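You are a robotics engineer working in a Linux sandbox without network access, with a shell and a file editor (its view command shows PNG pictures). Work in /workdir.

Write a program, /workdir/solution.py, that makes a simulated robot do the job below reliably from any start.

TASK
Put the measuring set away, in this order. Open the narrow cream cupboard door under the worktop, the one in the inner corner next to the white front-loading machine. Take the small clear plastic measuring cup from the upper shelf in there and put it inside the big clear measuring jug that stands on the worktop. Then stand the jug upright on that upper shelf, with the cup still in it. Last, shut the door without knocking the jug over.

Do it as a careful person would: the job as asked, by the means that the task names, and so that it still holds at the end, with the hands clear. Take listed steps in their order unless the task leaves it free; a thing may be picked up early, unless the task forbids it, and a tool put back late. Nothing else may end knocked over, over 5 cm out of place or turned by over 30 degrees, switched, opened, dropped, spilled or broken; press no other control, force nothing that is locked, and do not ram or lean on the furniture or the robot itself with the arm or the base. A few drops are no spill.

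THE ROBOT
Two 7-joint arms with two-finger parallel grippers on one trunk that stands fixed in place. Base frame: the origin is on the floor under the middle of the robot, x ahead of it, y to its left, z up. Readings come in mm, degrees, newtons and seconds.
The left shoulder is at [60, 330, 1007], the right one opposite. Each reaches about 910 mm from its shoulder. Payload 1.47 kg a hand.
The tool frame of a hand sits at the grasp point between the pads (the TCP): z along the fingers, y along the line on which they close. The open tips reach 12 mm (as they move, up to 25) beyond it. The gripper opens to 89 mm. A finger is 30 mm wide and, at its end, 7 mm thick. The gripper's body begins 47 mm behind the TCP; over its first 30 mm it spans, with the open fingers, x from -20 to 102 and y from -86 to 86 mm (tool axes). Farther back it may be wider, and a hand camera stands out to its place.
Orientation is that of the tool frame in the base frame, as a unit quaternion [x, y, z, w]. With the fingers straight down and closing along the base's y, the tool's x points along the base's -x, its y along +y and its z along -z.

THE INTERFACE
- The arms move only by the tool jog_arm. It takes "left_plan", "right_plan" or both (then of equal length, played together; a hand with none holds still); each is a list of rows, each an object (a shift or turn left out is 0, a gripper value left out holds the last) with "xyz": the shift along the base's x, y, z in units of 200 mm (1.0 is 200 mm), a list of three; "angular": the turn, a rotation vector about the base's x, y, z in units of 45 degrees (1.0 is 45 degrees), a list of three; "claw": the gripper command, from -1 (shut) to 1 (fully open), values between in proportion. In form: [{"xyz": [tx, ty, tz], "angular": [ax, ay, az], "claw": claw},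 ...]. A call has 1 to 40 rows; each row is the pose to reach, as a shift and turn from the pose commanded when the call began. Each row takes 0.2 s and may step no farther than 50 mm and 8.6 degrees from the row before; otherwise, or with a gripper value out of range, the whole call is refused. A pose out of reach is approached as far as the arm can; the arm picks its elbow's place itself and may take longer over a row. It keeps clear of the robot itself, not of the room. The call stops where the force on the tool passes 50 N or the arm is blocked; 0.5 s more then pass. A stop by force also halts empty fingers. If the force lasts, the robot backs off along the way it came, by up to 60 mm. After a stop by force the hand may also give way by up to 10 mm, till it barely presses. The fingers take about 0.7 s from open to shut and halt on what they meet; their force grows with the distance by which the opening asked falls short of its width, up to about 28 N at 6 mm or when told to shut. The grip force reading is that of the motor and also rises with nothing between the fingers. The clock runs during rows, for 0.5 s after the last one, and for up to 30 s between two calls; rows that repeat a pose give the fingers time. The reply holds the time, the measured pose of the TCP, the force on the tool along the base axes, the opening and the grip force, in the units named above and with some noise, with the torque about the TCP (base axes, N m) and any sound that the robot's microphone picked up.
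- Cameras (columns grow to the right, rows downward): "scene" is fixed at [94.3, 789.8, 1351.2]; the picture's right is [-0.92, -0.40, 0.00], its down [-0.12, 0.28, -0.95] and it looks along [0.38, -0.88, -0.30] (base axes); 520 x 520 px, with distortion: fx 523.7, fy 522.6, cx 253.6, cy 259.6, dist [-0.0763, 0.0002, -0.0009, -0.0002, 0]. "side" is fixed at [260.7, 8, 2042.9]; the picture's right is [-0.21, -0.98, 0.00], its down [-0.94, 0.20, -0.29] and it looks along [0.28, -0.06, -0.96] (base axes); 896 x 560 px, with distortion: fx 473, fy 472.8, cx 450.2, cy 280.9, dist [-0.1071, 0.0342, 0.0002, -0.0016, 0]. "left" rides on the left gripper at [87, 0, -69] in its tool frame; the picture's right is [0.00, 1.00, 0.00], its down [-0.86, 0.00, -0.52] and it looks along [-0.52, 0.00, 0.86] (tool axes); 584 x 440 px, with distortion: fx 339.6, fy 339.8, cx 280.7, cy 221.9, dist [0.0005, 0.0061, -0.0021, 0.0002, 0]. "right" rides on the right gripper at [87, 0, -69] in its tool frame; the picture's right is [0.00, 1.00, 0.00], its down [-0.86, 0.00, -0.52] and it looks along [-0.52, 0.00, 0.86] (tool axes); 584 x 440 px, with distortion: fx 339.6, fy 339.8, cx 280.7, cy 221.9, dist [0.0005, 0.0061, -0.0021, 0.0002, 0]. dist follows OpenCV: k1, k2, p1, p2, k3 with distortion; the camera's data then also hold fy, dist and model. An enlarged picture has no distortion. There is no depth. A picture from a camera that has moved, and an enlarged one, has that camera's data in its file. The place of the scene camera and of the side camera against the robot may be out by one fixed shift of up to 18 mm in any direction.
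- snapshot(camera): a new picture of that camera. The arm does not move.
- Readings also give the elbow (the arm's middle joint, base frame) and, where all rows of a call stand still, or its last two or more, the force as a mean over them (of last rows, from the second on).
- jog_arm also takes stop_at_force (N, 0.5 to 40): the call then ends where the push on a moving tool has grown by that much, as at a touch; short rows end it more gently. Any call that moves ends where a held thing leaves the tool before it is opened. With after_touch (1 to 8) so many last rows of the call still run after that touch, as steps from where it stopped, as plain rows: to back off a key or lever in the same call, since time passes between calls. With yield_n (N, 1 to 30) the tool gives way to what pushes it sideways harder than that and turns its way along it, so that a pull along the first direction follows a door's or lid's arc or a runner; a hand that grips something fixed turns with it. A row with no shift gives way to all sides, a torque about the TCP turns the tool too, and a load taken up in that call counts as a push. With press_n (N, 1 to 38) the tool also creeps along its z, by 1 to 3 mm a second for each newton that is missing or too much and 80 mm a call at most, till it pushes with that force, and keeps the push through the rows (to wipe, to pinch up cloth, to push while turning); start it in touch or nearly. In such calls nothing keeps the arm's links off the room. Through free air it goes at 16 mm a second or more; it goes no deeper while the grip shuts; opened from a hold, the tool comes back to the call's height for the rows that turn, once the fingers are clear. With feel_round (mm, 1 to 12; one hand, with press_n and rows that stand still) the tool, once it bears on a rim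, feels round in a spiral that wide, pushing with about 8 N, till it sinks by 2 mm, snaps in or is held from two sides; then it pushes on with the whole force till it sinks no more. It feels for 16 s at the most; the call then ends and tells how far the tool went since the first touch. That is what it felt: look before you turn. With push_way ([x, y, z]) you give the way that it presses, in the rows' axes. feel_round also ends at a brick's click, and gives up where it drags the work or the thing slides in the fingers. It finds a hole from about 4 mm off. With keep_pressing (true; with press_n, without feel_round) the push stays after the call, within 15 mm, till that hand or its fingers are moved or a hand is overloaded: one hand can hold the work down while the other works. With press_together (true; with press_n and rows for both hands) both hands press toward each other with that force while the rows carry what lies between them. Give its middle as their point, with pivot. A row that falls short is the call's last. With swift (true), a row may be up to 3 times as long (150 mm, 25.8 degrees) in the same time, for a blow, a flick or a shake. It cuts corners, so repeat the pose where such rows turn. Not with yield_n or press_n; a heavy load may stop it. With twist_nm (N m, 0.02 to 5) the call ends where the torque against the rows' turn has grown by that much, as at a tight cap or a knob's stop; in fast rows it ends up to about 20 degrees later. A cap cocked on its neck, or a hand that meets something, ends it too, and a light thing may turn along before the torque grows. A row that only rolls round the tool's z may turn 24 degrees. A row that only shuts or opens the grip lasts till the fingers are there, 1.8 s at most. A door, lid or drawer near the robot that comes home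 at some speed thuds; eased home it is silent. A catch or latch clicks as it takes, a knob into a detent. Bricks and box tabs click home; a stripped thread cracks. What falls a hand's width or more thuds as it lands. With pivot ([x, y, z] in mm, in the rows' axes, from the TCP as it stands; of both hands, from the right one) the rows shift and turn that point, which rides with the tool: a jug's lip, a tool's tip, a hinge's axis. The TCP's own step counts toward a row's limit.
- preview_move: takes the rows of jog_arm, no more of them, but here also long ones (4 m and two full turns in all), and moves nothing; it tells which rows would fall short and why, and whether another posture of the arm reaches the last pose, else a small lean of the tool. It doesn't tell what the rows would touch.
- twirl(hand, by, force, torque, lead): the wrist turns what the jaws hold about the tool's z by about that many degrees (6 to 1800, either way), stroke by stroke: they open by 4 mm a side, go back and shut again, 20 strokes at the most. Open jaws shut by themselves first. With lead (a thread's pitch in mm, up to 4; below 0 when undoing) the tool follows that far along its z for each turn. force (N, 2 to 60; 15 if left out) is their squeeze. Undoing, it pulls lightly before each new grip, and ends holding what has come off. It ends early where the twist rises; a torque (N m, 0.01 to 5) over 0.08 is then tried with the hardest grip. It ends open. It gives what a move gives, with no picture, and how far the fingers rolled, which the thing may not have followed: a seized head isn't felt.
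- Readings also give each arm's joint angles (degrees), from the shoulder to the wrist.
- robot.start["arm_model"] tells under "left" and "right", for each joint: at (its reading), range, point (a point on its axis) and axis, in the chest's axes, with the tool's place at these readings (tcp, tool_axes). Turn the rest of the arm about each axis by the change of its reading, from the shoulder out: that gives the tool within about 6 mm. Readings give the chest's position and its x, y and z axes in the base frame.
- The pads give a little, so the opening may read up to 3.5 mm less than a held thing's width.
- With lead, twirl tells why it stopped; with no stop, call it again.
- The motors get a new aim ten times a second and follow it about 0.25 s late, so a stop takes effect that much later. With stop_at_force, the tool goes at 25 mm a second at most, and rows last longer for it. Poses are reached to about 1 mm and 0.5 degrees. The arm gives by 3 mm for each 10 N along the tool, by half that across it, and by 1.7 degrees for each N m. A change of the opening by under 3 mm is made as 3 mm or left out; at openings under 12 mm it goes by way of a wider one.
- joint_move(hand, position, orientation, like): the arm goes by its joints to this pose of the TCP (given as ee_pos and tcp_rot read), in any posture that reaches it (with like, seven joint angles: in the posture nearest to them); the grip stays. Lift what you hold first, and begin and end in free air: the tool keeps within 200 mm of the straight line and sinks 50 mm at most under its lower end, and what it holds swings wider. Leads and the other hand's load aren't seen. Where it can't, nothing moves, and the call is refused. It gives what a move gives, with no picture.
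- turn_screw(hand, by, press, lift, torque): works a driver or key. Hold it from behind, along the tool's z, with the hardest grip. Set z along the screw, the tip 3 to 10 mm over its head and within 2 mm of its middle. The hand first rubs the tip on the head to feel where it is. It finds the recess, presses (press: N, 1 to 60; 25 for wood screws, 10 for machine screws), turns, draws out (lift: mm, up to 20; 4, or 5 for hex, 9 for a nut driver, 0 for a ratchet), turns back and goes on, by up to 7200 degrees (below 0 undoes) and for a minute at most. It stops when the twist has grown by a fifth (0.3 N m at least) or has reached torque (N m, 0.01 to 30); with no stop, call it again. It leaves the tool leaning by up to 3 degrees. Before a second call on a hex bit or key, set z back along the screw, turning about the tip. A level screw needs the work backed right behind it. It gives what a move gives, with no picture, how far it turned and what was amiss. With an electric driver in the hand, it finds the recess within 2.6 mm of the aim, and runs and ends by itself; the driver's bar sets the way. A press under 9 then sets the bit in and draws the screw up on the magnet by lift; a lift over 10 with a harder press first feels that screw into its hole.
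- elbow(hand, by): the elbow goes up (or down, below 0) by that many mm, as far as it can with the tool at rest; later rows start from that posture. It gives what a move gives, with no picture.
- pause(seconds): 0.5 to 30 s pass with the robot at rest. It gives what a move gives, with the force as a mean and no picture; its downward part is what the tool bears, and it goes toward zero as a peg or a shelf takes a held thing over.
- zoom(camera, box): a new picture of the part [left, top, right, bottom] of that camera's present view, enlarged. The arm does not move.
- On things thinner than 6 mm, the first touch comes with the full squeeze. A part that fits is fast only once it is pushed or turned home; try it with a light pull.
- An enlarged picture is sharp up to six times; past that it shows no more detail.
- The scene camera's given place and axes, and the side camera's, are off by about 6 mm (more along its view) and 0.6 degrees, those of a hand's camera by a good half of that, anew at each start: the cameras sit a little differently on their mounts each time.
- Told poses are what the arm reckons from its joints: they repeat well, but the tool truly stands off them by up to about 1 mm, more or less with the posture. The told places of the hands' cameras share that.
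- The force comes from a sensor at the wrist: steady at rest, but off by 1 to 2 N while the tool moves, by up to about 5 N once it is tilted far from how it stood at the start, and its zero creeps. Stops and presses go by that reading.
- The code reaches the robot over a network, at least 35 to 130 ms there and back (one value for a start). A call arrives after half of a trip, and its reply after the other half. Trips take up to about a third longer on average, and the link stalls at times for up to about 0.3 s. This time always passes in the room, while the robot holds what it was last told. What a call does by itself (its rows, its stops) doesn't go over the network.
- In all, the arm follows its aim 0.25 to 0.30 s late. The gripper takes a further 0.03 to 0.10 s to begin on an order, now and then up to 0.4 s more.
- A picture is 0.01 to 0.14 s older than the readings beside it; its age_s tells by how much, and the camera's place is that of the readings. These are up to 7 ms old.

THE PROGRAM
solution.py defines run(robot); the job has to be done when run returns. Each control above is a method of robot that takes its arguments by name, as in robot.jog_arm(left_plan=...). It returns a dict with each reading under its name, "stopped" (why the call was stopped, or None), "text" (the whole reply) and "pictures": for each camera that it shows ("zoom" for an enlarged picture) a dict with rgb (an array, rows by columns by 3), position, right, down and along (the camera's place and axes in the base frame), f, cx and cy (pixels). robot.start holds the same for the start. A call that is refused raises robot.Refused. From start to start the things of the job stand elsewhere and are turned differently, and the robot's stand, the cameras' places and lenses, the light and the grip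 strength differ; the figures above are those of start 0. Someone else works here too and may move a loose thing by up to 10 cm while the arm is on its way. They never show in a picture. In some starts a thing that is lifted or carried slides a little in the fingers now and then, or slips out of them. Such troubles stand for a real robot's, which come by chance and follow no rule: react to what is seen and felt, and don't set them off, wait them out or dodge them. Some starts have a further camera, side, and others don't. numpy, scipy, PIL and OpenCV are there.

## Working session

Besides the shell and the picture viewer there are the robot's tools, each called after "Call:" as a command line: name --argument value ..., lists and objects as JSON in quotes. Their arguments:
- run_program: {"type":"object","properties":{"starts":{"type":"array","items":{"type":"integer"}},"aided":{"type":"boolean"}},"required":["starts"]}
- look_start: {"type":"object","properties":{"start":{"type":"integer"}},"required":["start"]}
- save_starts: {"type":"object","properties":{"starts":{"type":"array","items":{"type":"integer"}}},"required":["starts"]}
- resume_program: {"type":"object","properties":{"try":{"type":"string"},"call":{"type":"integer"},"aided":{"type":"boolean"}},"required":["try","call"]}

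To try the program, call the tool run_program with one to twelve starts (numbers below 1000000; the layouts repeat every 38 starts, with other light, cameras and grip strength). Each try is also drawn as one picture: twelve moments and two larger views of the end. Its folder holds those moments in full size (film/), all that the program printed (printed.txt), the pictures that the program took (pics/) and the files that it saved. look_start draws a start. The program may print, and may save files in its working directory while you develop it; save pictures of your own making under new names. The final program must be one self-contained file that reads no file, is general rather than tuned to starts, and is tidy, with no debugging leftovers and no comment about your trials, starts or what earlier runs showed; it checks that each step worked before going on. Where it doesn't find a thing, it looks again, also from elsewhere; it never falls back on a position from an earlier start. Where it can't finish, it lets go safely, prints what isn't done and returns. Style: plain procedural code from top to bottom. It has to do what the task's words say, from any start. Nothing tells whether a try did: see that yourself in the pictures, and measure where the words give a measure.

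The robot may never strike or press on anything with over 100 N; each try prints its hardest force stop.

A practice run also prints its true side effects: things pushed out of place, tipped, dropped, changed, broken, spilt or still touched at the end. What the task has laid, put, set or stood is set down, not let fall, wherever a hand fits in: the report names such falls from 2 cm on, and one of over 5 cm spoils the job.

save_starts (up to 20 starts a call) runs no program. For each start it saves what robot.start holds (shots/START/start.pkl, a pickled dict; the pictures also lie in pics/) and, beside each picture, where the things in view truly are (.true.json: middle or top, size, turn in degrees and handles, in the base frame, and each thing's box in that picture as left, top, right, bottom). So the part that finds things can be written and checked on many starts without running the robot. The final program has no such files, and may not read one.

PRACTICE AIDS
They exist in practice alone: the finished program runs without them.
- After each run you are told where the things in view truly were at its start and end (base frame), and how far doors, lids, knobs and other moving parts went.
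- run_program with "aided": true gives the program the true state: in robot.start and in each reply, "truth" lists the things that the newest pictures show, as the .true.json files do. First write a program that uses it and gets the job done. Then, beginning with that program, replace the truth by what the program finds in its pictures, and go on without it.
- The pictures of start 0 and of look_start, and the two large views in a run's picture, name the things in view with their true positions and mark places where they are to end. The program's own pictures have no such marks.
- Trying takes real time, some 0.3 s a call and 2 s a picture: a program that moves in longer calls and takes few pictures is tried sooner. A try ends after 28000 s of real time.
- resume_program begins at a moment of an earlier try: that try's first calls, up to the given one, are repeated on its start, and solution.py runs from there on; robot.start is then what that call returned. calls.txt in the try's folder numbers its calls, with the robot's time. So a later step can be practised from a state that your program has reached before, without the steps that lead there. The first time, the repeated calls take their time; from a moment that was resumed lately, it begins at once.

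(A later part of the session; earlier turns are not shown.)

View /workdir/dev/m1.png

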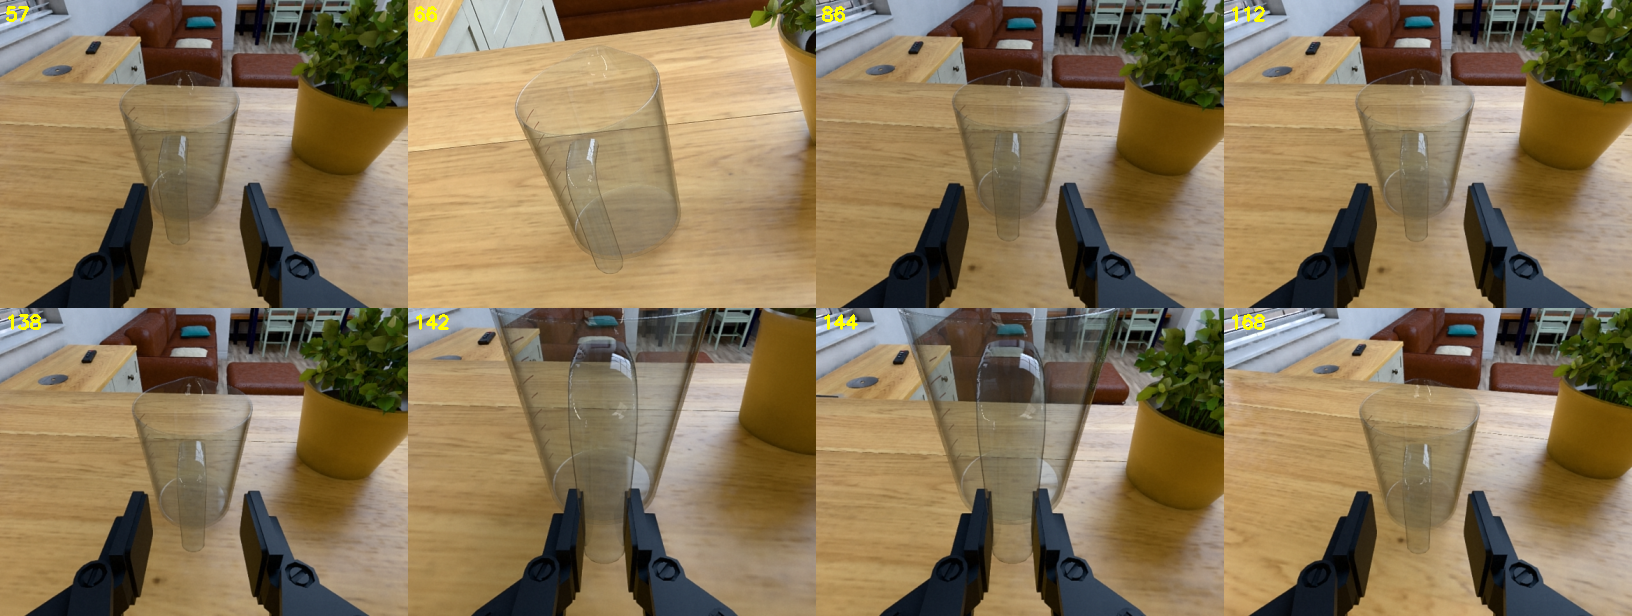

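```bash
cd /workdir; md5sum solution.py dev/main.py; ls dev dev/src; wc -l dev/src/*.py; cat dev/src/10_head.py
```

```text
dd59d3aee1449944b1b758dc98a9d8e6  solution.py
dd59d3aee1449944b1b758dc98a9d8e6  dev/main.py
dev:
__pycache__
all6.sh
base.py
build.sh
c1.py
c10.py
c11.py
c12.py
c13.py
c14.py
c15.py
c16.py
c17.py
c18.py
c2.py
c20.py
c21.py
c22.py
c23.py
c24.py
c25.py
c26.py
c27.py
c28.py
c3.py
c4.py
c5.py
c6.py
c7.py
c8.py
c9.py
core0.py
cups.py
data.py
diag.py
digest.py
e1.py
ed.py
env.py
fake0.py
fs.py
h1.py
h2.py
h3.py
h4.py
h5.py
h6.py
harness.py
kin.py
kin0.py
lg.sh
lint.py
m1.png
m2.png
main.py
mkheld.py
mont.py
mounts.pkl
o1.txt
o2.txt
o3.txt
o4.txt
ov.py
p_scene.png
p_side.png
pm.py
probe.py
r41.pkl
rerr.py
rot.pkl
s_full.py
s_grip.py
s_handle.py
s_nod.py
show.py
sim.py
spy.py
src
src_027
src_029
src_030
src_035
src_036
src_042
src_aided
summ.py
t1.py
t10.py
t11.py
t12.py
t13.py
t14.py
t2.py
t20.py
t21.py
t22.py
t23.py
t24.py
t25.py
t26.py
t27.py
t28.py
t29.py
t3.py
t30.py
t31.py
t4.py
t5.py
t6.py
t7.py
t8.py
t9.py
vis.py
wrist.pkl
wv.py

dev/src:
10_head.py
20_plan.py
30_move.py
40_see.py
45_find.py
48_things.py
50_door.py
60_ways.py
70_steps.py
80_run.py
  269 dev/src/10_head.py
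  314 dev/src/20_plan.py
  183 dev/src/30_move.py
   65 dev/src/40_see.py
  106 dev/src/45_find.py
  171 dev/src/48_things.py
  110 dev/src/50_door.py
  164 dev/src/60_ways.py
  343 dev/src/70_steps.py
   29 dev/src/80_run.py
 1754 total
"""Put the measuring set away: open the corner cupboard, put the small cup into the jug,
stand the jug on the upper shelf and shut the door.

A cup that stands deeper than the fingers reach is first drawn forward under the upturned jug.
The cup is then taken out by its sides, stood on the worktop, and lowered into the jug on spread
fingers, since the hand doesn't fit into the jug around it.

Lengths are in mm, angles in degrees, poses are 4x4 matrices. All work is done in the room frame,
which is found from the pictures: its origin is on the floor under the door's hinge, x points into
the cupboard, y to the left (toward the white machine) and z up.
"""
import cv2
import numpy as np
from scipy import spatial
from scipy.sparse import csgraph
from scipy.spatial.transform import Rotation

SIDES = ("left", "right")

# The furniture.
WORKTOP, WORKTOP_UNDERSIDE, SHELF = 936.0, 896.0, 533.0
WALLS = np.array([-351.0, -18.0])
WORKTOP_CORNER = np.array([-21.0, 37.0])
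DOOR_WIDTH, DOOR_THICKNESS, DOOR_TOP = 368.0, 18.0, 892.0
AJAR, DOOR_WIDEST = 22.0, 70.0
KNOB, KNOB_WIDTH = np.array([-24.0, -331.0, 852.0]), 33.0
FURNITURE = [
    ((-22, -1095, 896), (690, 700, 936)),       # worktop over the cupboard
    ((-2500, 37, 0), (0, 700, 945)),            # worktop over the machines
    ((-1300, -15, 0), (0, 700, 860)),           # machines with their controls
    ((-1300, -55, 220), (-100, 700, 720)),      # their doors
    ((-2500, 320, 1380), (300, 700, 2400)),     # wall cupboards
    ((-2500, 400, 0), (700, 900, 2400)),        # wall and what stands along it
    ((-2, -1070, 0), (600, -369, 900)),         # next cupboard
    ((-42, -830, 832), (0, -770, 872)),         # its knob
    ((19, -400, 0), (600, -351, 900)),          # right wall of the corner cupboard
    ((19, -18, 0), (600, 700, 900)),            # left wall
    ((19, -400, 875), (600, 0, 900)),           # top rail
    ((63, -400, 0), (600, 0, 533)),             # upper shelf
]
DOOR = [((0, -DOOR_WIDTH, 170), (DOOR_THICKNESS, 0, DOOR_TOP)), ((-38, -348, 835), (0, -314, 869))]

# The loose things, in frames at the middle of their feet; the jug's x points to its handle.
CUP_HEIGHT, JUG_HEIGHT, JUG_RIM, JUG_FLOOR, JUG_TAPER, JUG_SPOUT = 75.0, 145.3, 59.7, 4.0, 4.5, 12.0
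PROFILES = {"cup": [(14.5, 0), (21.7, CUP_HEIGHT)], "jug": [(44, 0), (49.2, 5), (JUG_RIM, JUG_HEIGHT)]}
HANDLE = np.array([[58, 134.5, 11, 5.5], [80, 132.6, 11.4, 5.5], [92, 126.6, 11.4, 5.5], [96.8, 112, 11.2, 5.5],
                   [92.8, 37, 11.2, 5], [92.8, 30, 7, 3.5], [92.8, 27, 0, 0]])      # x, z, half width, half thickness
# What stands for them in planning: upright posts (x, radius, height), and balls (x, y, z, radius) when carried.
POSTS = {"cup": [(0, 24, 75)], "jug": [(0, 62, 145), (-45, 28, 145), (85, 18, 135)], "plant": [(0, 110, 230)]}
LOADS = {"cup": [(0, 0, 14, 23), (0, 0, 40, 22), (0, 0, 64, 25)],
         "jug": [(-12, 0, 12, 36), (0, 0, 55, 53), (0, 0, 90, 56), (-58, 0, 132, 14), (86, 0, 120, 18), (93, 0, 34, 14)]
         + [(radius * np.cos(angle), radius * np.sin(angle), z, 15)
            for radius, z in ((36, 13), (46, 132)) for angle in np.radians(range(0, 360, 45))]}
CUP_GAP, JUG_GAP, SPREAD_GAP, HANDLE_WIDTH = 66.0, 48.0, 17.0, 22.0     # openings of the fingers
NEAREST_EDGE = 42.0     # the least x at which the jug stands safely on the worktop
CUP_PLAY = 30.0         # how far from the middle of the jug's mouth the cup still passes in
SLIP = 10.0             # how far the jug may move in the fingers before its way is planned anew

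# Holds on the jug's handle: the tool's pitch, the height of the grip, and how far beyond the TCP the handle lies.
SHELVING_HOLDS = [(20, 58, 10), (35, 64, 10), (50, 80, 10)]
DRAWING_HOLDS = [(25, 75, 10), (10, 65, 10), (-6, 55, 10)]
FINGERTIP_HOLD = (-15, 44, 16)

# The robot: boxes in the base frame, rows of balls (link, from, to, radius) on the upright right arm,
# measured from its shoulder (the left arm is its mirror image), and balls (x, y, z, radius) in the tool frame.
TRUNK = [((-145, -480, 675), (172, 480, 740)), ((-90, -90, 0), (90, 90, 700)),
         ((-140, -30, 700), (-80, 30, 1600)), ((-150, -100, 1520), (0, 100, 1635))]
ARM = [(0, (0, 0, -110), (0, 0, 0), 48), (0, (0, 50, 0), (0, 50, 0), 50),
       (1, (0, 75, 0), (0, 75, 100), 50), (1, (0, 38, 145), (0, 38, 145), 48), (1, (0, 0, 125), (0, 0, 200), 47),
       (2, (25, 10, 245), (52, 20, 293), 47), (2, (52, -25, 293), (52, -25, 293), 47),
       (3, (52, -65, 293), (0, -55, 375), 45), (3, (-10, -25, 415), (-10, -25, 415), 43),
       (3, (-25, 0, 405), (-25, 0, 500), 42),
       (4, (-25, -28, 535), (-25, -58, 597), 36),
       (5, (-25, -45, 635), (-25, 25, 635), 41), (5, (-62, 10, 655), (-62, 10, 655), 42),
       (5, (-101, 0, 625), (-101, 0, 720), 41)]
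HAND = [(0, 14, -130, 40), (0, -14, -130, 40), (0, 24, -98, 33), (0, -24, -98, 33), (0, 32, -68, 24),
        (0, -32, -68, 24), (0, 0, -68, 24), (-36, 0, -108, 27), (94, 0, -81, 22), (62, 0, -105, 14)]
ARM_BALLS = np.array([(link, *centre, radius) for link, a, b, radius in ARM
                      for centre in np.linspace(a, b, 1 + int(np.ceil(np.linalg.norm(np.subtract(a, b)) / radius)))])
CAMERA = np.array([[0, -0.856, -0.517, 87], [1, 0, 0, 0], [0, -0.517, 0.856, -69], [0, 0, 0, 1]])
FINGER_OUTLINE = [(15, 7.5, -3), (15, 7.5, 10.5), (15, 2, 10.5), (13, 0, 10.5),
                  (-13, 0, 10.5), (-14.5, 0, 8), (-14.5, 0, -27)]          # as the camera sees it; y outside the pad
FINGER_SECTIONS = [(0, 0, 8), (38, 0, 14), (48, 0, 32), (75, 10, 60)]      # behind the tip; from, to outside the pad
WIDE_OPEN = 89.0
STRIDES = np.array([4, 4, 3, 3, 1.5, 1.5, 0.7])     # mm that the arm sweeps for a degree of each joint
SPACING = np.array([3, 4, 2, 3, 2, 4, 2])           # how much each joint counts in telling postures apart

# Pictures: weights of the logarithms of red, green and blue by which things stand out, and the blurs of a search.
GREYER, YELLOWER, DARKER, UNTINTED = (-1, 0, 1), (0.5, 0.5, -1), (-1, -1, -1), (0, 0, 0)
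BLURS = (6.0, 3.0, 1.5, 0.6)

# How a level is looked over: its middle, half its size, and the camera's distances, yaws, pitches and rolls.
LOOKOUTS = {WORKTOP: ((280, -280), (300, 580), (680, 830), (-30, 50), (35, 50), (-30, 30)),
            SHELF: ((270, -185), (205, 150), (520, 660), (-5, 22), (26, 40), (-180, 180))}

# Margins of a planned motion: the least that is accepted, and what counts as ample.
LEAST, AMPLE = 10.0, 30.0
DICE = 9        # random numbers that pick one of a task's ways
LEAD_IN = 7     # steps of a way that lead from the cupboard's mouth to the work inside


# ---------------------------------------------------------------- poses

def shift(x=0.0, y=0.0, z=0.0):
    x, y, z = np.broadcast_arrays(x, y, z)
    pose = np.tile(np.eye(4), x.shape + (1, 1))
    pose[..., :3, 3] = np.stack([x, y, z], -1)
    return pose


def spin(axis, degrees):
    i, j = {"x": (1, 2), "y": (2, 0), "z": (0, 1)}[axis]
    angle = np.radians(degrees)
    pose = np.tile(np.eye(4), np.shape(angle) + (1, 1))
    pose[..., i, i] = pose[..., j, j] = np.cos(angle)
    pose[..., j, i] = np.sin(angle)
    pose[..., i, j] = -np.sin(angle)
    return pose


def aim(yaw, pitch, roll=0.0):
    """A tool that points along yaw and pitch degrees below level; with no roll its camera is on top."""
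    return spin("z", yaw) @ spin("y", np.add(pitch, 90)) @ spin("z", np.add(roll, 180))


def heading_of(direction):
    return np.degrees(np.arctan2(direction[1], direction[0]))


def apply(pose, points):
    return points @ np.swapaxes(pose[..., :3, :3], -1, -2) + pose[..., None, :3, 3]


def difference(a, b):
    """The shift and the rotation vector that lead from pose a to pose b."""
    turn = b[..., :3, :3] @ np.swapaxes(a[..., :3, :3], -1, -2)
    vector = Rotation.from_matrix(turn.reshape(-1, 3, 3)).as_rotvec(degrees=True)
    return b[..., :3, 3] - a[..., :3, 3], vector.reshape(turn.shape[:-1])


def between(a, b, step=25.0, turn_step=5.0):
    """Poses on the straight way from a (left out) to b."""
    move, turn = difference(a, b)
    count = max(1, int(np.ceil(max(np.linalg.norm(move) / step, np.linalg.norm(turn) / turn_step))))
    part = np.arange(1, count + 1)[:, None] / count
    poses = shift(*(a[:3, 3] + part * move).T)
    poses[:, :3, :3] = Rotation.from_rotvec(part * turn, degrees=True).as_matrix() @ a[:3, :3]
    return poses


# ---------------------------------------------------------------- kinematics

def upright_arm(start, side):
    """The arm's joint axes and tool pose in the base frame with all joints at zero."""
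    model = start["arm_model"][side]
    points = np.array(model["point"]) + start["chest position"]
    axes = np.array(model["axis"]) / np.linalg.norm(model["axis"], axis=1)[:, None]
    tool = shift(*np.add(model["tcp"], start["chest position"]))
    tool[:3, :3] = Rotation.from_matrix(np.transpose(model["tool_axes"])).as_matrix()
    for i in range(7):
        back = np.eye(4)
        back[:3, :3] = Rotation.from_rotvec(-axes[i] * model["at"][i], degrees=True).as_matrix()
        back = shift(*points[i]) @ back @ shift(*-points[i])
        points[i:], axes[i:], tool = apply(back, points[i:]), axes[i:] @ back[:3, :3].T, back @ tool
    balls = ARM_BALLS[:, 1:4] * [1, -1 if side == "left" else 1, 1] + points[0]
    return {"points": points, "axes": axes, "tool": tool, "balls": balls, "range": np.transpose(model["range"])}


def set_room(job, room):
    """Take the room frame's pose in the base frame, and express both arms in the room frame."""
    base = np.linalg.inv(room)
    job["room"], job["base"], job["arms"] = room, base, {}
    for side in SIDES:
        arm = upright_arm(job["start"], side)
        job["arms"][side] = {"points": apply(base, arm["points"]), "axes": arm["axes"] @ base[:3, :3].T,
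                             "tool": base @ arm["tool"], "balls": apply(base, arm["balls"]), "range": arm["range"]}


def link_frames(arm, joints):
    """For many postures at once: each link's turn, and where its joint's point has gone."""
    sines, cosines = np.sin(np.radians(joints)), np.cos(np.radians(joints))
    turn = np.tile(np.eye(3), (len(joints), 1))
    point = np.tile(arm["points"][0], len(joints))
    turns, points = [], []
    for i, (x, y, z) in enumerate(arm["axes"]):
        point = point + turn @ (arm["points"][i] - arm["points"][max(i - 1, 0)])
        cross = np.array([[0, -z, y], [z, 0, -x], [-y, x, 0]])
        once = turn @ cross
        turn = turn + sines[:, i].repeat(3)[:, None] * once + (1 - cosines[:, i]).repeat(3)[:, None] * (once @ cross)
        turns.append(turn)
        points.append(point)
    return turns, points


def forward(arm, joints):
    """Tool poses and Jacobians (lengths in units of 300 mm) of many postures."""
    turns, points = link_frames(arm, joints)
    pose = shift(*(points[6] + turns[6] @ (arm["tool"][:3, 3] - arm["points"][6])).reshape(-1, 3).T)
    pose[:, :3, :3] = (turns[6] @ arm["tool"][:3, :3]).reshape(-1, 3, 3)
    axes = np.stack([turn @ axis for turn, axis in zip(turns, arm["axes"])], -1).reshape(-1, 3, 7)
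    levers = (pose[:, :3, 3:] - np.stack(points, -1).reshape(-1, 3, 7)) / 300
    return pose, np.concatenate([np.cross(axes, levers, axis=1), axes], 1)


def least_motion(jacobian, error, damping=1e-4):
    """The smallest joint motion that takes up the error, and how far the posture is from a singular one."""
    transposed = np.swapaxes(jacobian, 1, 2)
    inverse = np.linalg.inv(jacobian @ transposed + np.reshape(damping, (-1, 1, 1)) * np.eye(6))
    return np.degrees(transposed @ (inverse @ error[..., None]))[..., 0], np.einsum("nii->n", inverse) ** -0.5


def solve(arm, joints, poses):
    """Postures that reach the poses, searched from the given ones, and by how much each misses."""
    for _ in range(22):
        reached, jacobian = forward(arm, joints)
        move, turn = difference(reached, poses)
        error = np.hstack([move / 300, np.radians(turn)])
        size = np.linalg.norm(error, axis=1)
        change = least_motion(jacobian, error, 1e-4 + 0.02 * size ** 2)[0]
        change *= 35 / np.maximum(35, np.abs(change).max(1, keepdims=True))
        joints = np.clip(joints + change, arm["range"][0] + 6, arm["range"][1] - 6)
    return joints, size


def follow(arm, joints, ways):
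    """The postures that jog_arm goes through along ways of tool poses, and their distance from singular."""
    joints = np.broadcast_to(joints, (len(ways), 7))
    postures, eases = [], []
    for poses in np.swapaxes(ways, 0, 1):
        for _ in range(2):
            reached, jacobian = forward(arm, joints)
            turn = poses[:, :3, :3] @ np.swapaxes(reached[:, :3, :3], 1, 2)
            turn = (turn - np.swapaxes(turn, 1, 2))[:, [2, 0, 1], [1, 2, 0]] / 2
            error = np.hstack([(poses[:, :3, 3] - reached[:, :3, 3]) / 300, turn])
            change, ease = least_motion(jacobian, error)
            joints = joints + change.clip(-25, 25)
        postures.append(joints)
        eases.append(ease - np.maximum(np.linalg.norm(error, axis=1) - 0.05, 0))
    return np.stack(postures, 1), np.stack(eases, 1)


def elbow_height(arm, joints):
    return link_frames(arm, joints)[1][3][2::3]


def raising(arm, joints):
    """The joint motion, one degree long, that raises the elbow and leaves the tool at rest."""
    free = np.linalg.svd(forward(arm, joints)[1])[2][:, -1]
    return free * np.sign(elbow_height(arm, joints + free) - elbow_height(arm, joints))[:, None]


def swing(arm, joints, wanted):
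    """The postures passed as the elbow swings toward the wanted ones, at most to its highest or lowest place."""
    poses = forward(arm, joints)[0][:, None]
    postures, eases = [], []
    for left in range(5, 0, -1):
        free = raising(arm, joints)
        ahead = joints + free * (((wanted - joints) * free).sum(1, keepdims=True) / left).clip(-25, 25)
        posture, ease = follow(arm, ahead, poses)
        onward = raising(arm, posture[:, 0])
        before, after = (elbow_height(arm, at + way) - elbow_height(arm, at - way)
                         for at, way in ((joints, free), (posture[:, 0], onward)))
        steep = (before > 0.1) & (after > np.minimum(before, 0.5)) & ((free * onward).sum(1) > 0)
        joints = np.where(steep[:, None], posture[:, 0], joints)
        postures.append(joints)
        eases.append(ease[:, 0])
    return np.stack(postures, 1), np.stack(eases, 1)
```

```bash
cd /workdir/dev; cat src/70_steps.py src/80_run.py
```

```text
# ---------------------------------------------------------------- handling

def aimed_anew(job, side, name, task, way):
    """Look at a thing once more; the way corrected for where it stands now, or None if that won't do."""
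    planned = job["things"][name]
    if not locate(job, side, name):
        return None
    corrected = job["things"][name] @ np.linalg.inv(planned) @ way
    near = np.linalg.norm(difference(way[-1], corrected[-1])[0]) < 35
    return corrected if near and still_fits(job, side, task, corrected) else None


def still_fits(job, side, task, way):
    """Whether a corrected way of the task has room enough from the present posture."""
    whole = np.concatenate([between(tool_pose(job, side), way[0], 8, 2), way])
    task = {**task, "slack": np.max(task["slack"])}
    return task_margins(job, side, task, whole[None], joints_of(job, side))[0] > LEAST - 4


def carry(job, side, tolerance, maker, *details):
    """Bring the held thing to the beginning of a task; its way, made up for any sag in the grip, or None.

    Where the arm can't make up for all of the sag, up to tolerance degrees of it are left.
    """
    measure_grasp(job, side)
    for attempt in range(5):
        held = name, planned = job["held"]
        task = options(job, side, maker, planned, *details)
        way = reach_with(job, side, task)
        if not still_held(job, side) or way is None and holds_as(job, side, held):
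            break
        if way is not None and (job["sure"][name] or attempt > 1 and maker is worktop_task):
            grasp = job["held"][1]
            task["load"] = maker(job, np.zeros((1, DICE)), grasp, *details)["load"]
            for assumed in [grasp, *between(grasp, planned, 6, 3)][:1 + tolerance // 3]:
                corrected = way @ np.linalg.inv(planned) @ assumed
                if still_fits(job, side, task, corrected[:-1]):
                    return corrected
    return None


def grip(job, side, name, gap):
    """Shut the fingers on a thing, or spread shut ones in it; tells whether they met it where they should."""
    if set_gap(job, side, 0 if gap else SPREAD_GAP) < (33 if gap == CUP_GAP else 3):
        return False
    if name == "cup":
        return True
    seen, clearly = fit_standing(job, snapshot(job, side), name, job["things"][name], (100, 100))
    return not clearly or np.linalg.norm(difference(seen, job["things"][name])[0]) < 15


def take_hold(job, side, name, task, way):
    """Aim the way down to a thing anew, go down it and grip; the way as it was gone, or None with nothing held."""
    way = aimed_anew(job, side, name, task, way)
    if way is not None:
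        arrived = glide(job, side, way[0]) and glide(job, side, way[1:], stop_at_force=4)
        if arrived and grip(job, side, name, task["gap"]):
            job["holder"], job["held"] = side, (name, np.linalg.inv(job["things"].pop(name)) @ way[-1])
            return way
        set_gap(job, side, task["gap"])
        retreat(job, side, way, 12)
    job["sure"][name] = False
    return None


def pick(job, side, name, task):
    """Grip a thing and lift it, the jug straight up where there is room; tells whether it is in the hand."""
    park(job, SIDES[side == "left"])
    way = reach_with(job, side, task)
    if way is None:
        return False
    last = take_hold(job, side, name, task, way[-4:]) if glide(job, side, way[:-3]) else None
    if last is not None:
        job["restaged"] = 0
        upright = from_above(last[-1], 90)
        retreat(job, side, upright if name == "jug" and still_fits(job, side, task, upright[::-1]) else last, 12)
    if len(way) > 4:
        retreat(job, side, way[:-3])
    return still_held(job, side)


def opening_for(job, side):
    """The gap at which the held thing comes free."""
    return JUG_GAP if job["held"][0] == "jug" else CUP_GAP if gap_of(job, side) > SPREAD_GAP + 5 else 0


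def set_down(job, side, way):
    """Lower the held thing along the way until it stands, and let go; tells whether it stood where it should."""
    glide(job, side, [*way, shift(z=-22) @ way[-1]], 5, stop_at_force=7 if job["held"][0] == "jug" else 2.5)
    arrived = still_held(job, side) and np.linalg.norm(difference(tool_pose(job, side), way[-1])[0]) < 35
    if arrived:
        set_gap(job, side, opening_for(job, side))
        (name, grasp), job["held"] = job["held"], None
        stands = way[-1] @ np.linalg.inv(grasp)
        job["things"][name] = shift(*stands[:3, 3]) @ spin("z", heading_of(stands[:, 0]))
    return arrived


def lower(job, side, way):
    """Carry the held thing along the way, set it down and draw back; tells whether that was done."""
    carried = glide(job, side, way[:-3], 20, stop_at_force=8)
    done = still_held(job, side) and carried and set_down(job, side, way[-3:])
    retreat(job, side, way)
    return done


def cover_and_draw(job, side):
    """With the jug in the hand, cover the cup and draw it to the handy spot."""
    way = carry(job, side, 0, cover_task, 0)
    if way is None and still_held(job, side):
        way = carry(job, side, 0, cover_task, LEAST)
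    if way is None:
        return
    job["sure"]["cup"] = False
    if (glide(job, side, way[:LEAD_IN + 1], 12, stop_at_force=8)
            and glide(job, side, way[LEAD_IN + 1:LEAD_IN + 4], 5, stop_at_force=5)):
        if not glide(job, side, way[LEAD_IN + 4:], 8, stop_at_force=8):
            glide(job, side, shift(z=70) @ tool_pose(job, side), 8, stop_at_force=8)
        job["things"]["cup"] = job["handy spot"]
    else:
        retreat(job, side, way[:LEAD_IN + 4], 12)


def look_closely_at_cup(job, side):
    """Find the cup anew, from nearer by and in line with the middle of the doorway."""
    cup = job["things"]["cup"][:3, 3] + [0, 0, CUP_HEIGHT / 2]
    yaws = heading_of(cup - [-60, WALLS.mean() - 30, 0]) + np.array([-12, 12])
    if reach_with(job, side, options(job, side, look_task, cup, (230, 420), yaws, (25, 60))) is not None:
        locate(job, side, "cup")
    return job["sure"]["cup"]


def set_aside(job, side):
    """Stand the held thing on the worktop; tells whether it stands there."""
    name = job["held"][0]
    way = carry(job, side, 15, worktop_task, name)
    return way is not None and lower(job, side, way) and locate(job, side, name)


def let_go(job):
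    """Stand on the worktop whatever a hand still holds, or at least lay it there; tells whether both hands are free."""
    side = job["holder"]
    for _ in range(2):
        if job["held"] is not None:
            set_aside(job, side)
    if job["held"] is not None:
        above = tool_pose(job, side)
        over_furniture = apply(above, held_balls(job)[:, :3])[:, 0].mean() > 20
        if over_furniture and not glide(job, side, shift(z=-200) @ above, 5, stop_at_force=7):
            set_gap(job, side, opening_for(job, side))
            lose_hold(job, side)
        glide(job, side, above, 12)
    return job["held"] is None


def cup_is_in_jug(job):
    return np.linalg.norm(difference(job["things"]["cup"], job["things"]["jug"])[0]) < 40


def restage_jug(job, wish, weights):
    """Move and turn the jug toward a pose in which the working arm can do more with it."""
    job["restaged"] += 1
    tasks = {side: options_alone(job, side, restage_task, wish, weights) for side in SIDES}
    side = max(SIDES, key=lambda side: merits_of(tasks[side]).max() + 15 * (side == job["worker"]))
    park(job, SIDES[side == "left"])
    way = reach_with(job, side, tasks[side])
    if way is not None and take_hold(job, side, "jug", tasks[side], way[:4]) is not None:
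        carried = glide(job, side, [shift(z=30) @ tool_pose(job, side), *way[5:-4]], 12)
        if still_held(job, side) and carried:
            set_down(job, side, way[-4:-3])
        glide(job, side, shift(z=way[-1, 2, 3] - tool_pose(job, side)[2, 3]) @ tool_pose(job, side), 20)
        if job["held"] is None:
            locate(job, side, "jug")
    if job["held"] is None:
        park(job, SIDES[job["worker"] == "left"])


def good_enough(job, task):
    """Whether a task has good room, or at least some once moving the jug has not helped."""
    return bool(task) and (task["room"].max() > 2 * LEAST or job["restaged"] > 1)


def bring_jug_within_reach(job):
    """Move the jug to where the working arm can lower the cup into it, with its handle toward the robot."""
    task = options_alone(job, job["worker"], nesting_place_task)
    if task:
        place = task["ways"][np.argmax(merits_of(task)), -1, :2, 3]
        restage_jug(job, shift(*place, WORKTOP) @ spin("z", heading_of(job["base"][:2, 3] - place)), (2, 0.5))


def leading_on(job, task, held, next_task):
    """The task of taking a thing, cut down to postures from which a route leads on to the next one; or None."""
    if not task or not next_task:
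        return None
    side, others = job["worker"], {name: pose for name, pose in job["things"].items() if name != held[0]}
    apart = spatial.distance.cdist(task["begins"][:, 4:], next_task["begins"][:, 4:], "cityblock")
    merits = merits_of(task) + (merits_of(next_task) - np.maximum(apart - 100, 0) / 4).max(1)
    for _ in range(3):
        posture = task["begins"][np.argmax(merits)]
        alike = np.abs(task["begins"] - posture)[:, 3:].max(1) < 25
        holding = {**job, "held": held, "travel gap": 20, "things": others,
                   "reading": {**job["reading"], side + "_joint angles": posture}}
        if merits.max() > -1e3 and plan_route(holding, side, next_task):
            return {**task, **{key: task[key][alike] for key in ("ways", "liking", "begins", "room")}}
        merits[alike] = -1e3
    return None


def handle_choices(job, holds, maker, *details):
    """Of the holds on the handle, those that let the worker do a task: each grasp with its options."""
    grasps = handle_grasp(*np.transpose(holds))
    choices = [(grasp, options(job, job["worker"], maker, grasp, *details)) for grasp in grasps]
    return [choice for choice in choices if choice[1]]


def take_jug_for(job, choices, turning_over):
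    """Take the jug for one of the choices (grasp, task); tells whether it is held. It may be turned round instead."""
    side, job["turning over"] = job["worker"], turning_over
    choices = sorted(choices, key=lambda choice: -merits_of(choice[1]).max())
    good = [choice for choice in choices if choice[1]["room"].max() > 0.7 * min(choices[0][1]["room"].max(), AMPLE)]
    for grasp, task in choices if job["restaged"] > 1 else good:
        take = leading_on(job, options(job, side, jug_task, grasp), ("jug", grasp), task)
        if good_enough(job, take):
            return pick(job, side, "jug", take)
    for grasp, task in choices:
        take = leading_on(job, options(job, side, worktop_task, grasp, "jug"), ("jug", grasp), task)
        if take:
            restage_jug(job, take["ways"][np.argmax(merits_of(take)), -1] @ np.linalg.inv(grasp), (0.25, 1))
            break
    return False


def choose_worker(job):
    """The arm that has most room at the shelf does the handling; note where it best takes the cup."""
    spots = [shift(x, y, SHELF) for x in (90, 125, 160) for y in (-240, -175)]
    tasks = {side: [options_alone(job, side, cup_side_task, spot) for spot in spots] for side in SIDES}
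    side = max(SIDES, key=lambda side: sum(task["room"].max() for task in tasks[side] if task))
    far = np.linalg.norm(difference(np.array(spots), job["things"]["cup"])[0], axis=1)
    job["worker"], job["handy spot"] = side, spots[np.argmax([merits_of(t).max() for t in tasks[side]] - far / 10)]
    park(job, SIDES[side == "left"])


def draw_cup_near(job, holds, slack):
    """Borrow the jug to draw the cup to where the fingers get round it; False if it doesn't reach in these holds."""
    side, choices = job["worker"], handle_choices(job, holds, cover_task, slack)
    if choices and look_closely_at_cup(job, side) and take_jug_for(job, choices, True):
        cover_and_draw(job, side)
        if still_held(job, side):
            set_aside(job, side)
    job["turning over"] = False
    return bool(choices)


def move_cup(job, task):
    """Take the cup by its sides and stand it on a handy place of the worktop."""
    side = job["worker"]
    held = "cup", np.linalg.inv(job["things"]["cup"]) @ task["ways"][np.argmax(task["room"]), -1]
    if pick(job, side, "cup", leading_on(job, task, held, options(job, side, worktop_task, held[1], "cup"))):
        set_aside(job, side)


def fetch_cup(job):
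    """Take the cup from the shelf and stand it on the worktop; False if it is out of all reach."""
    task = options(job, job["worker"], cup_side_task, job["things"]["cup"])
    if merits_of(task).max() < 2.4 * LEAST and draw_cup_near(job, DRAWING_HOLDS, -LEAST / 2):
        return True
    if not task:
        return draw_cup_near(job, DRAWING_HOLDS + [FINGERTIP_HOLD], LEAST)
    move_cup(job, task)
    return True


def nesting_hand(job):
    """The hand that can bring the cup from the worktop into the jug as they stand, or None."""
    for side in sorted(SIDES, key=lambda side: side != job["worker"]):
        if all(good_enough(job, options_alone(job, side, maker)) for maker in (into_jug_task, cup_top_task)):
            return side
    return None


def rearrange(job):
    """Move the cup if the working arm can't well dip into it where it stands, or else the jug."""
    side, cup = job["worker"], job["things"]["cup"]
    handy = good_enough(job, options_alone(job, side, cup_top_task))
    task = None if handy else options_alone(job, side, cup_side_task, cup)
    if task:
        move_cup(job, task)
    else:
        bring_jug_within_reach(job)


def lower_cup_into_jug(job, side):
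    """Take the cup from the worktop on the spread fingers and stand it in the jug."""
    if not (pick(job, side, "cup", options_alone(job, side, cup_top_task)) and cup_on_fingers(job, side)):
        return
    for _ in range(3):
        task = options(job, side, into_jug_task)
        way = reach_with(job, side, task)
        way = None if way is None else aimed_anew(job, side, "jug", task, way)
        if way is not None and lower(job, side, way):
            locate(job, side, "cup")
        if not (still_held(job, side) and job["sure"]["jug"]):
            break
    if still_held(job, side):
        set_aside(job, side)


def nest_cup(job):
    """Bring the cup from the shelf into the jug."""
    for _ in range(14):
        if not (let_go(job) and know(job, "jug") and know(job, "cup")):
            return False
        if job["worker"] is None:
            choose_worker(job)
        if cup_is_in_jug(job):
            del job["things"]["cup"]
            park(job, SIDES[job["worker"] == "left"])
            return True
        if in_cupboard(job["things"]["cup"]):
            if not fetch_cup(job):
                return False
        elif side := nesting_hand(job):
            lower_cup_into_jug(job, side)
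        else:
            rearrange(job)
    return False


def shelve_jug(job):
    """Stand the jug on the upper shelf."""
    side, choices = job["worker"], handle_choices(job, SHELVING_HOLDS, shelf_task)
    for _ in range(8 if choices else 0):
        if not (let_go(job) and know(job, "jug")):
            return False
        if take_jug_for(job, choices, False):
            way = carry(job, side, 15, shelf_task)
            if way is not None and lower(job, side, way):
                return (locate(job, side, "jug") or know(job, "jug")) and in_cupboard(job["things"]["jug"])
            if still_held(job, side):
                set_aside(job, side)
    return False


# ---------------------------------------------------------------- the job

def worked(job, step):
    try:
        return step(job)
    except job["robot"].Refused as refusal:
        print("The robot refused a call:", refusal)
        return False


def run(robot):
    job = {
        "robot": robot, "start": robot.start, "reading": robot.start, "random": np.random.default_rng(0),
        "room": np.eye(4), "base": np.eye(4), "cameras": {side: CAMERA for side in SIDES}, "door": 0.0,
        "things": {}, "sure": {"cup": False, "jug": False}, "unseen": [],
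        "held": None, "holder": None, "turning over": False, "travel gap": WIDE_OPEN,
        "worker": None, "parked": set(), "restaged": 0,
        "stock": {}, "trodden": {side: [robot.start[side + "_joint angles"]] for side in SIDES},
    }
    steps = [(survey, "find the cupboard and the jug"),
             (open_door, "open the door"),
             (nest_cup, "put the cup into the jug"),
             (shelve_jug, "stand the jug on the shelf"),
             (shut_door, "shut the door")]
    while steps and worked(job, steps[0][0]):
        steps.pop(0)
    if steps:
        worked(job, let_go)
        print("Not done:", "; ".join(words for _, words in steps))
```

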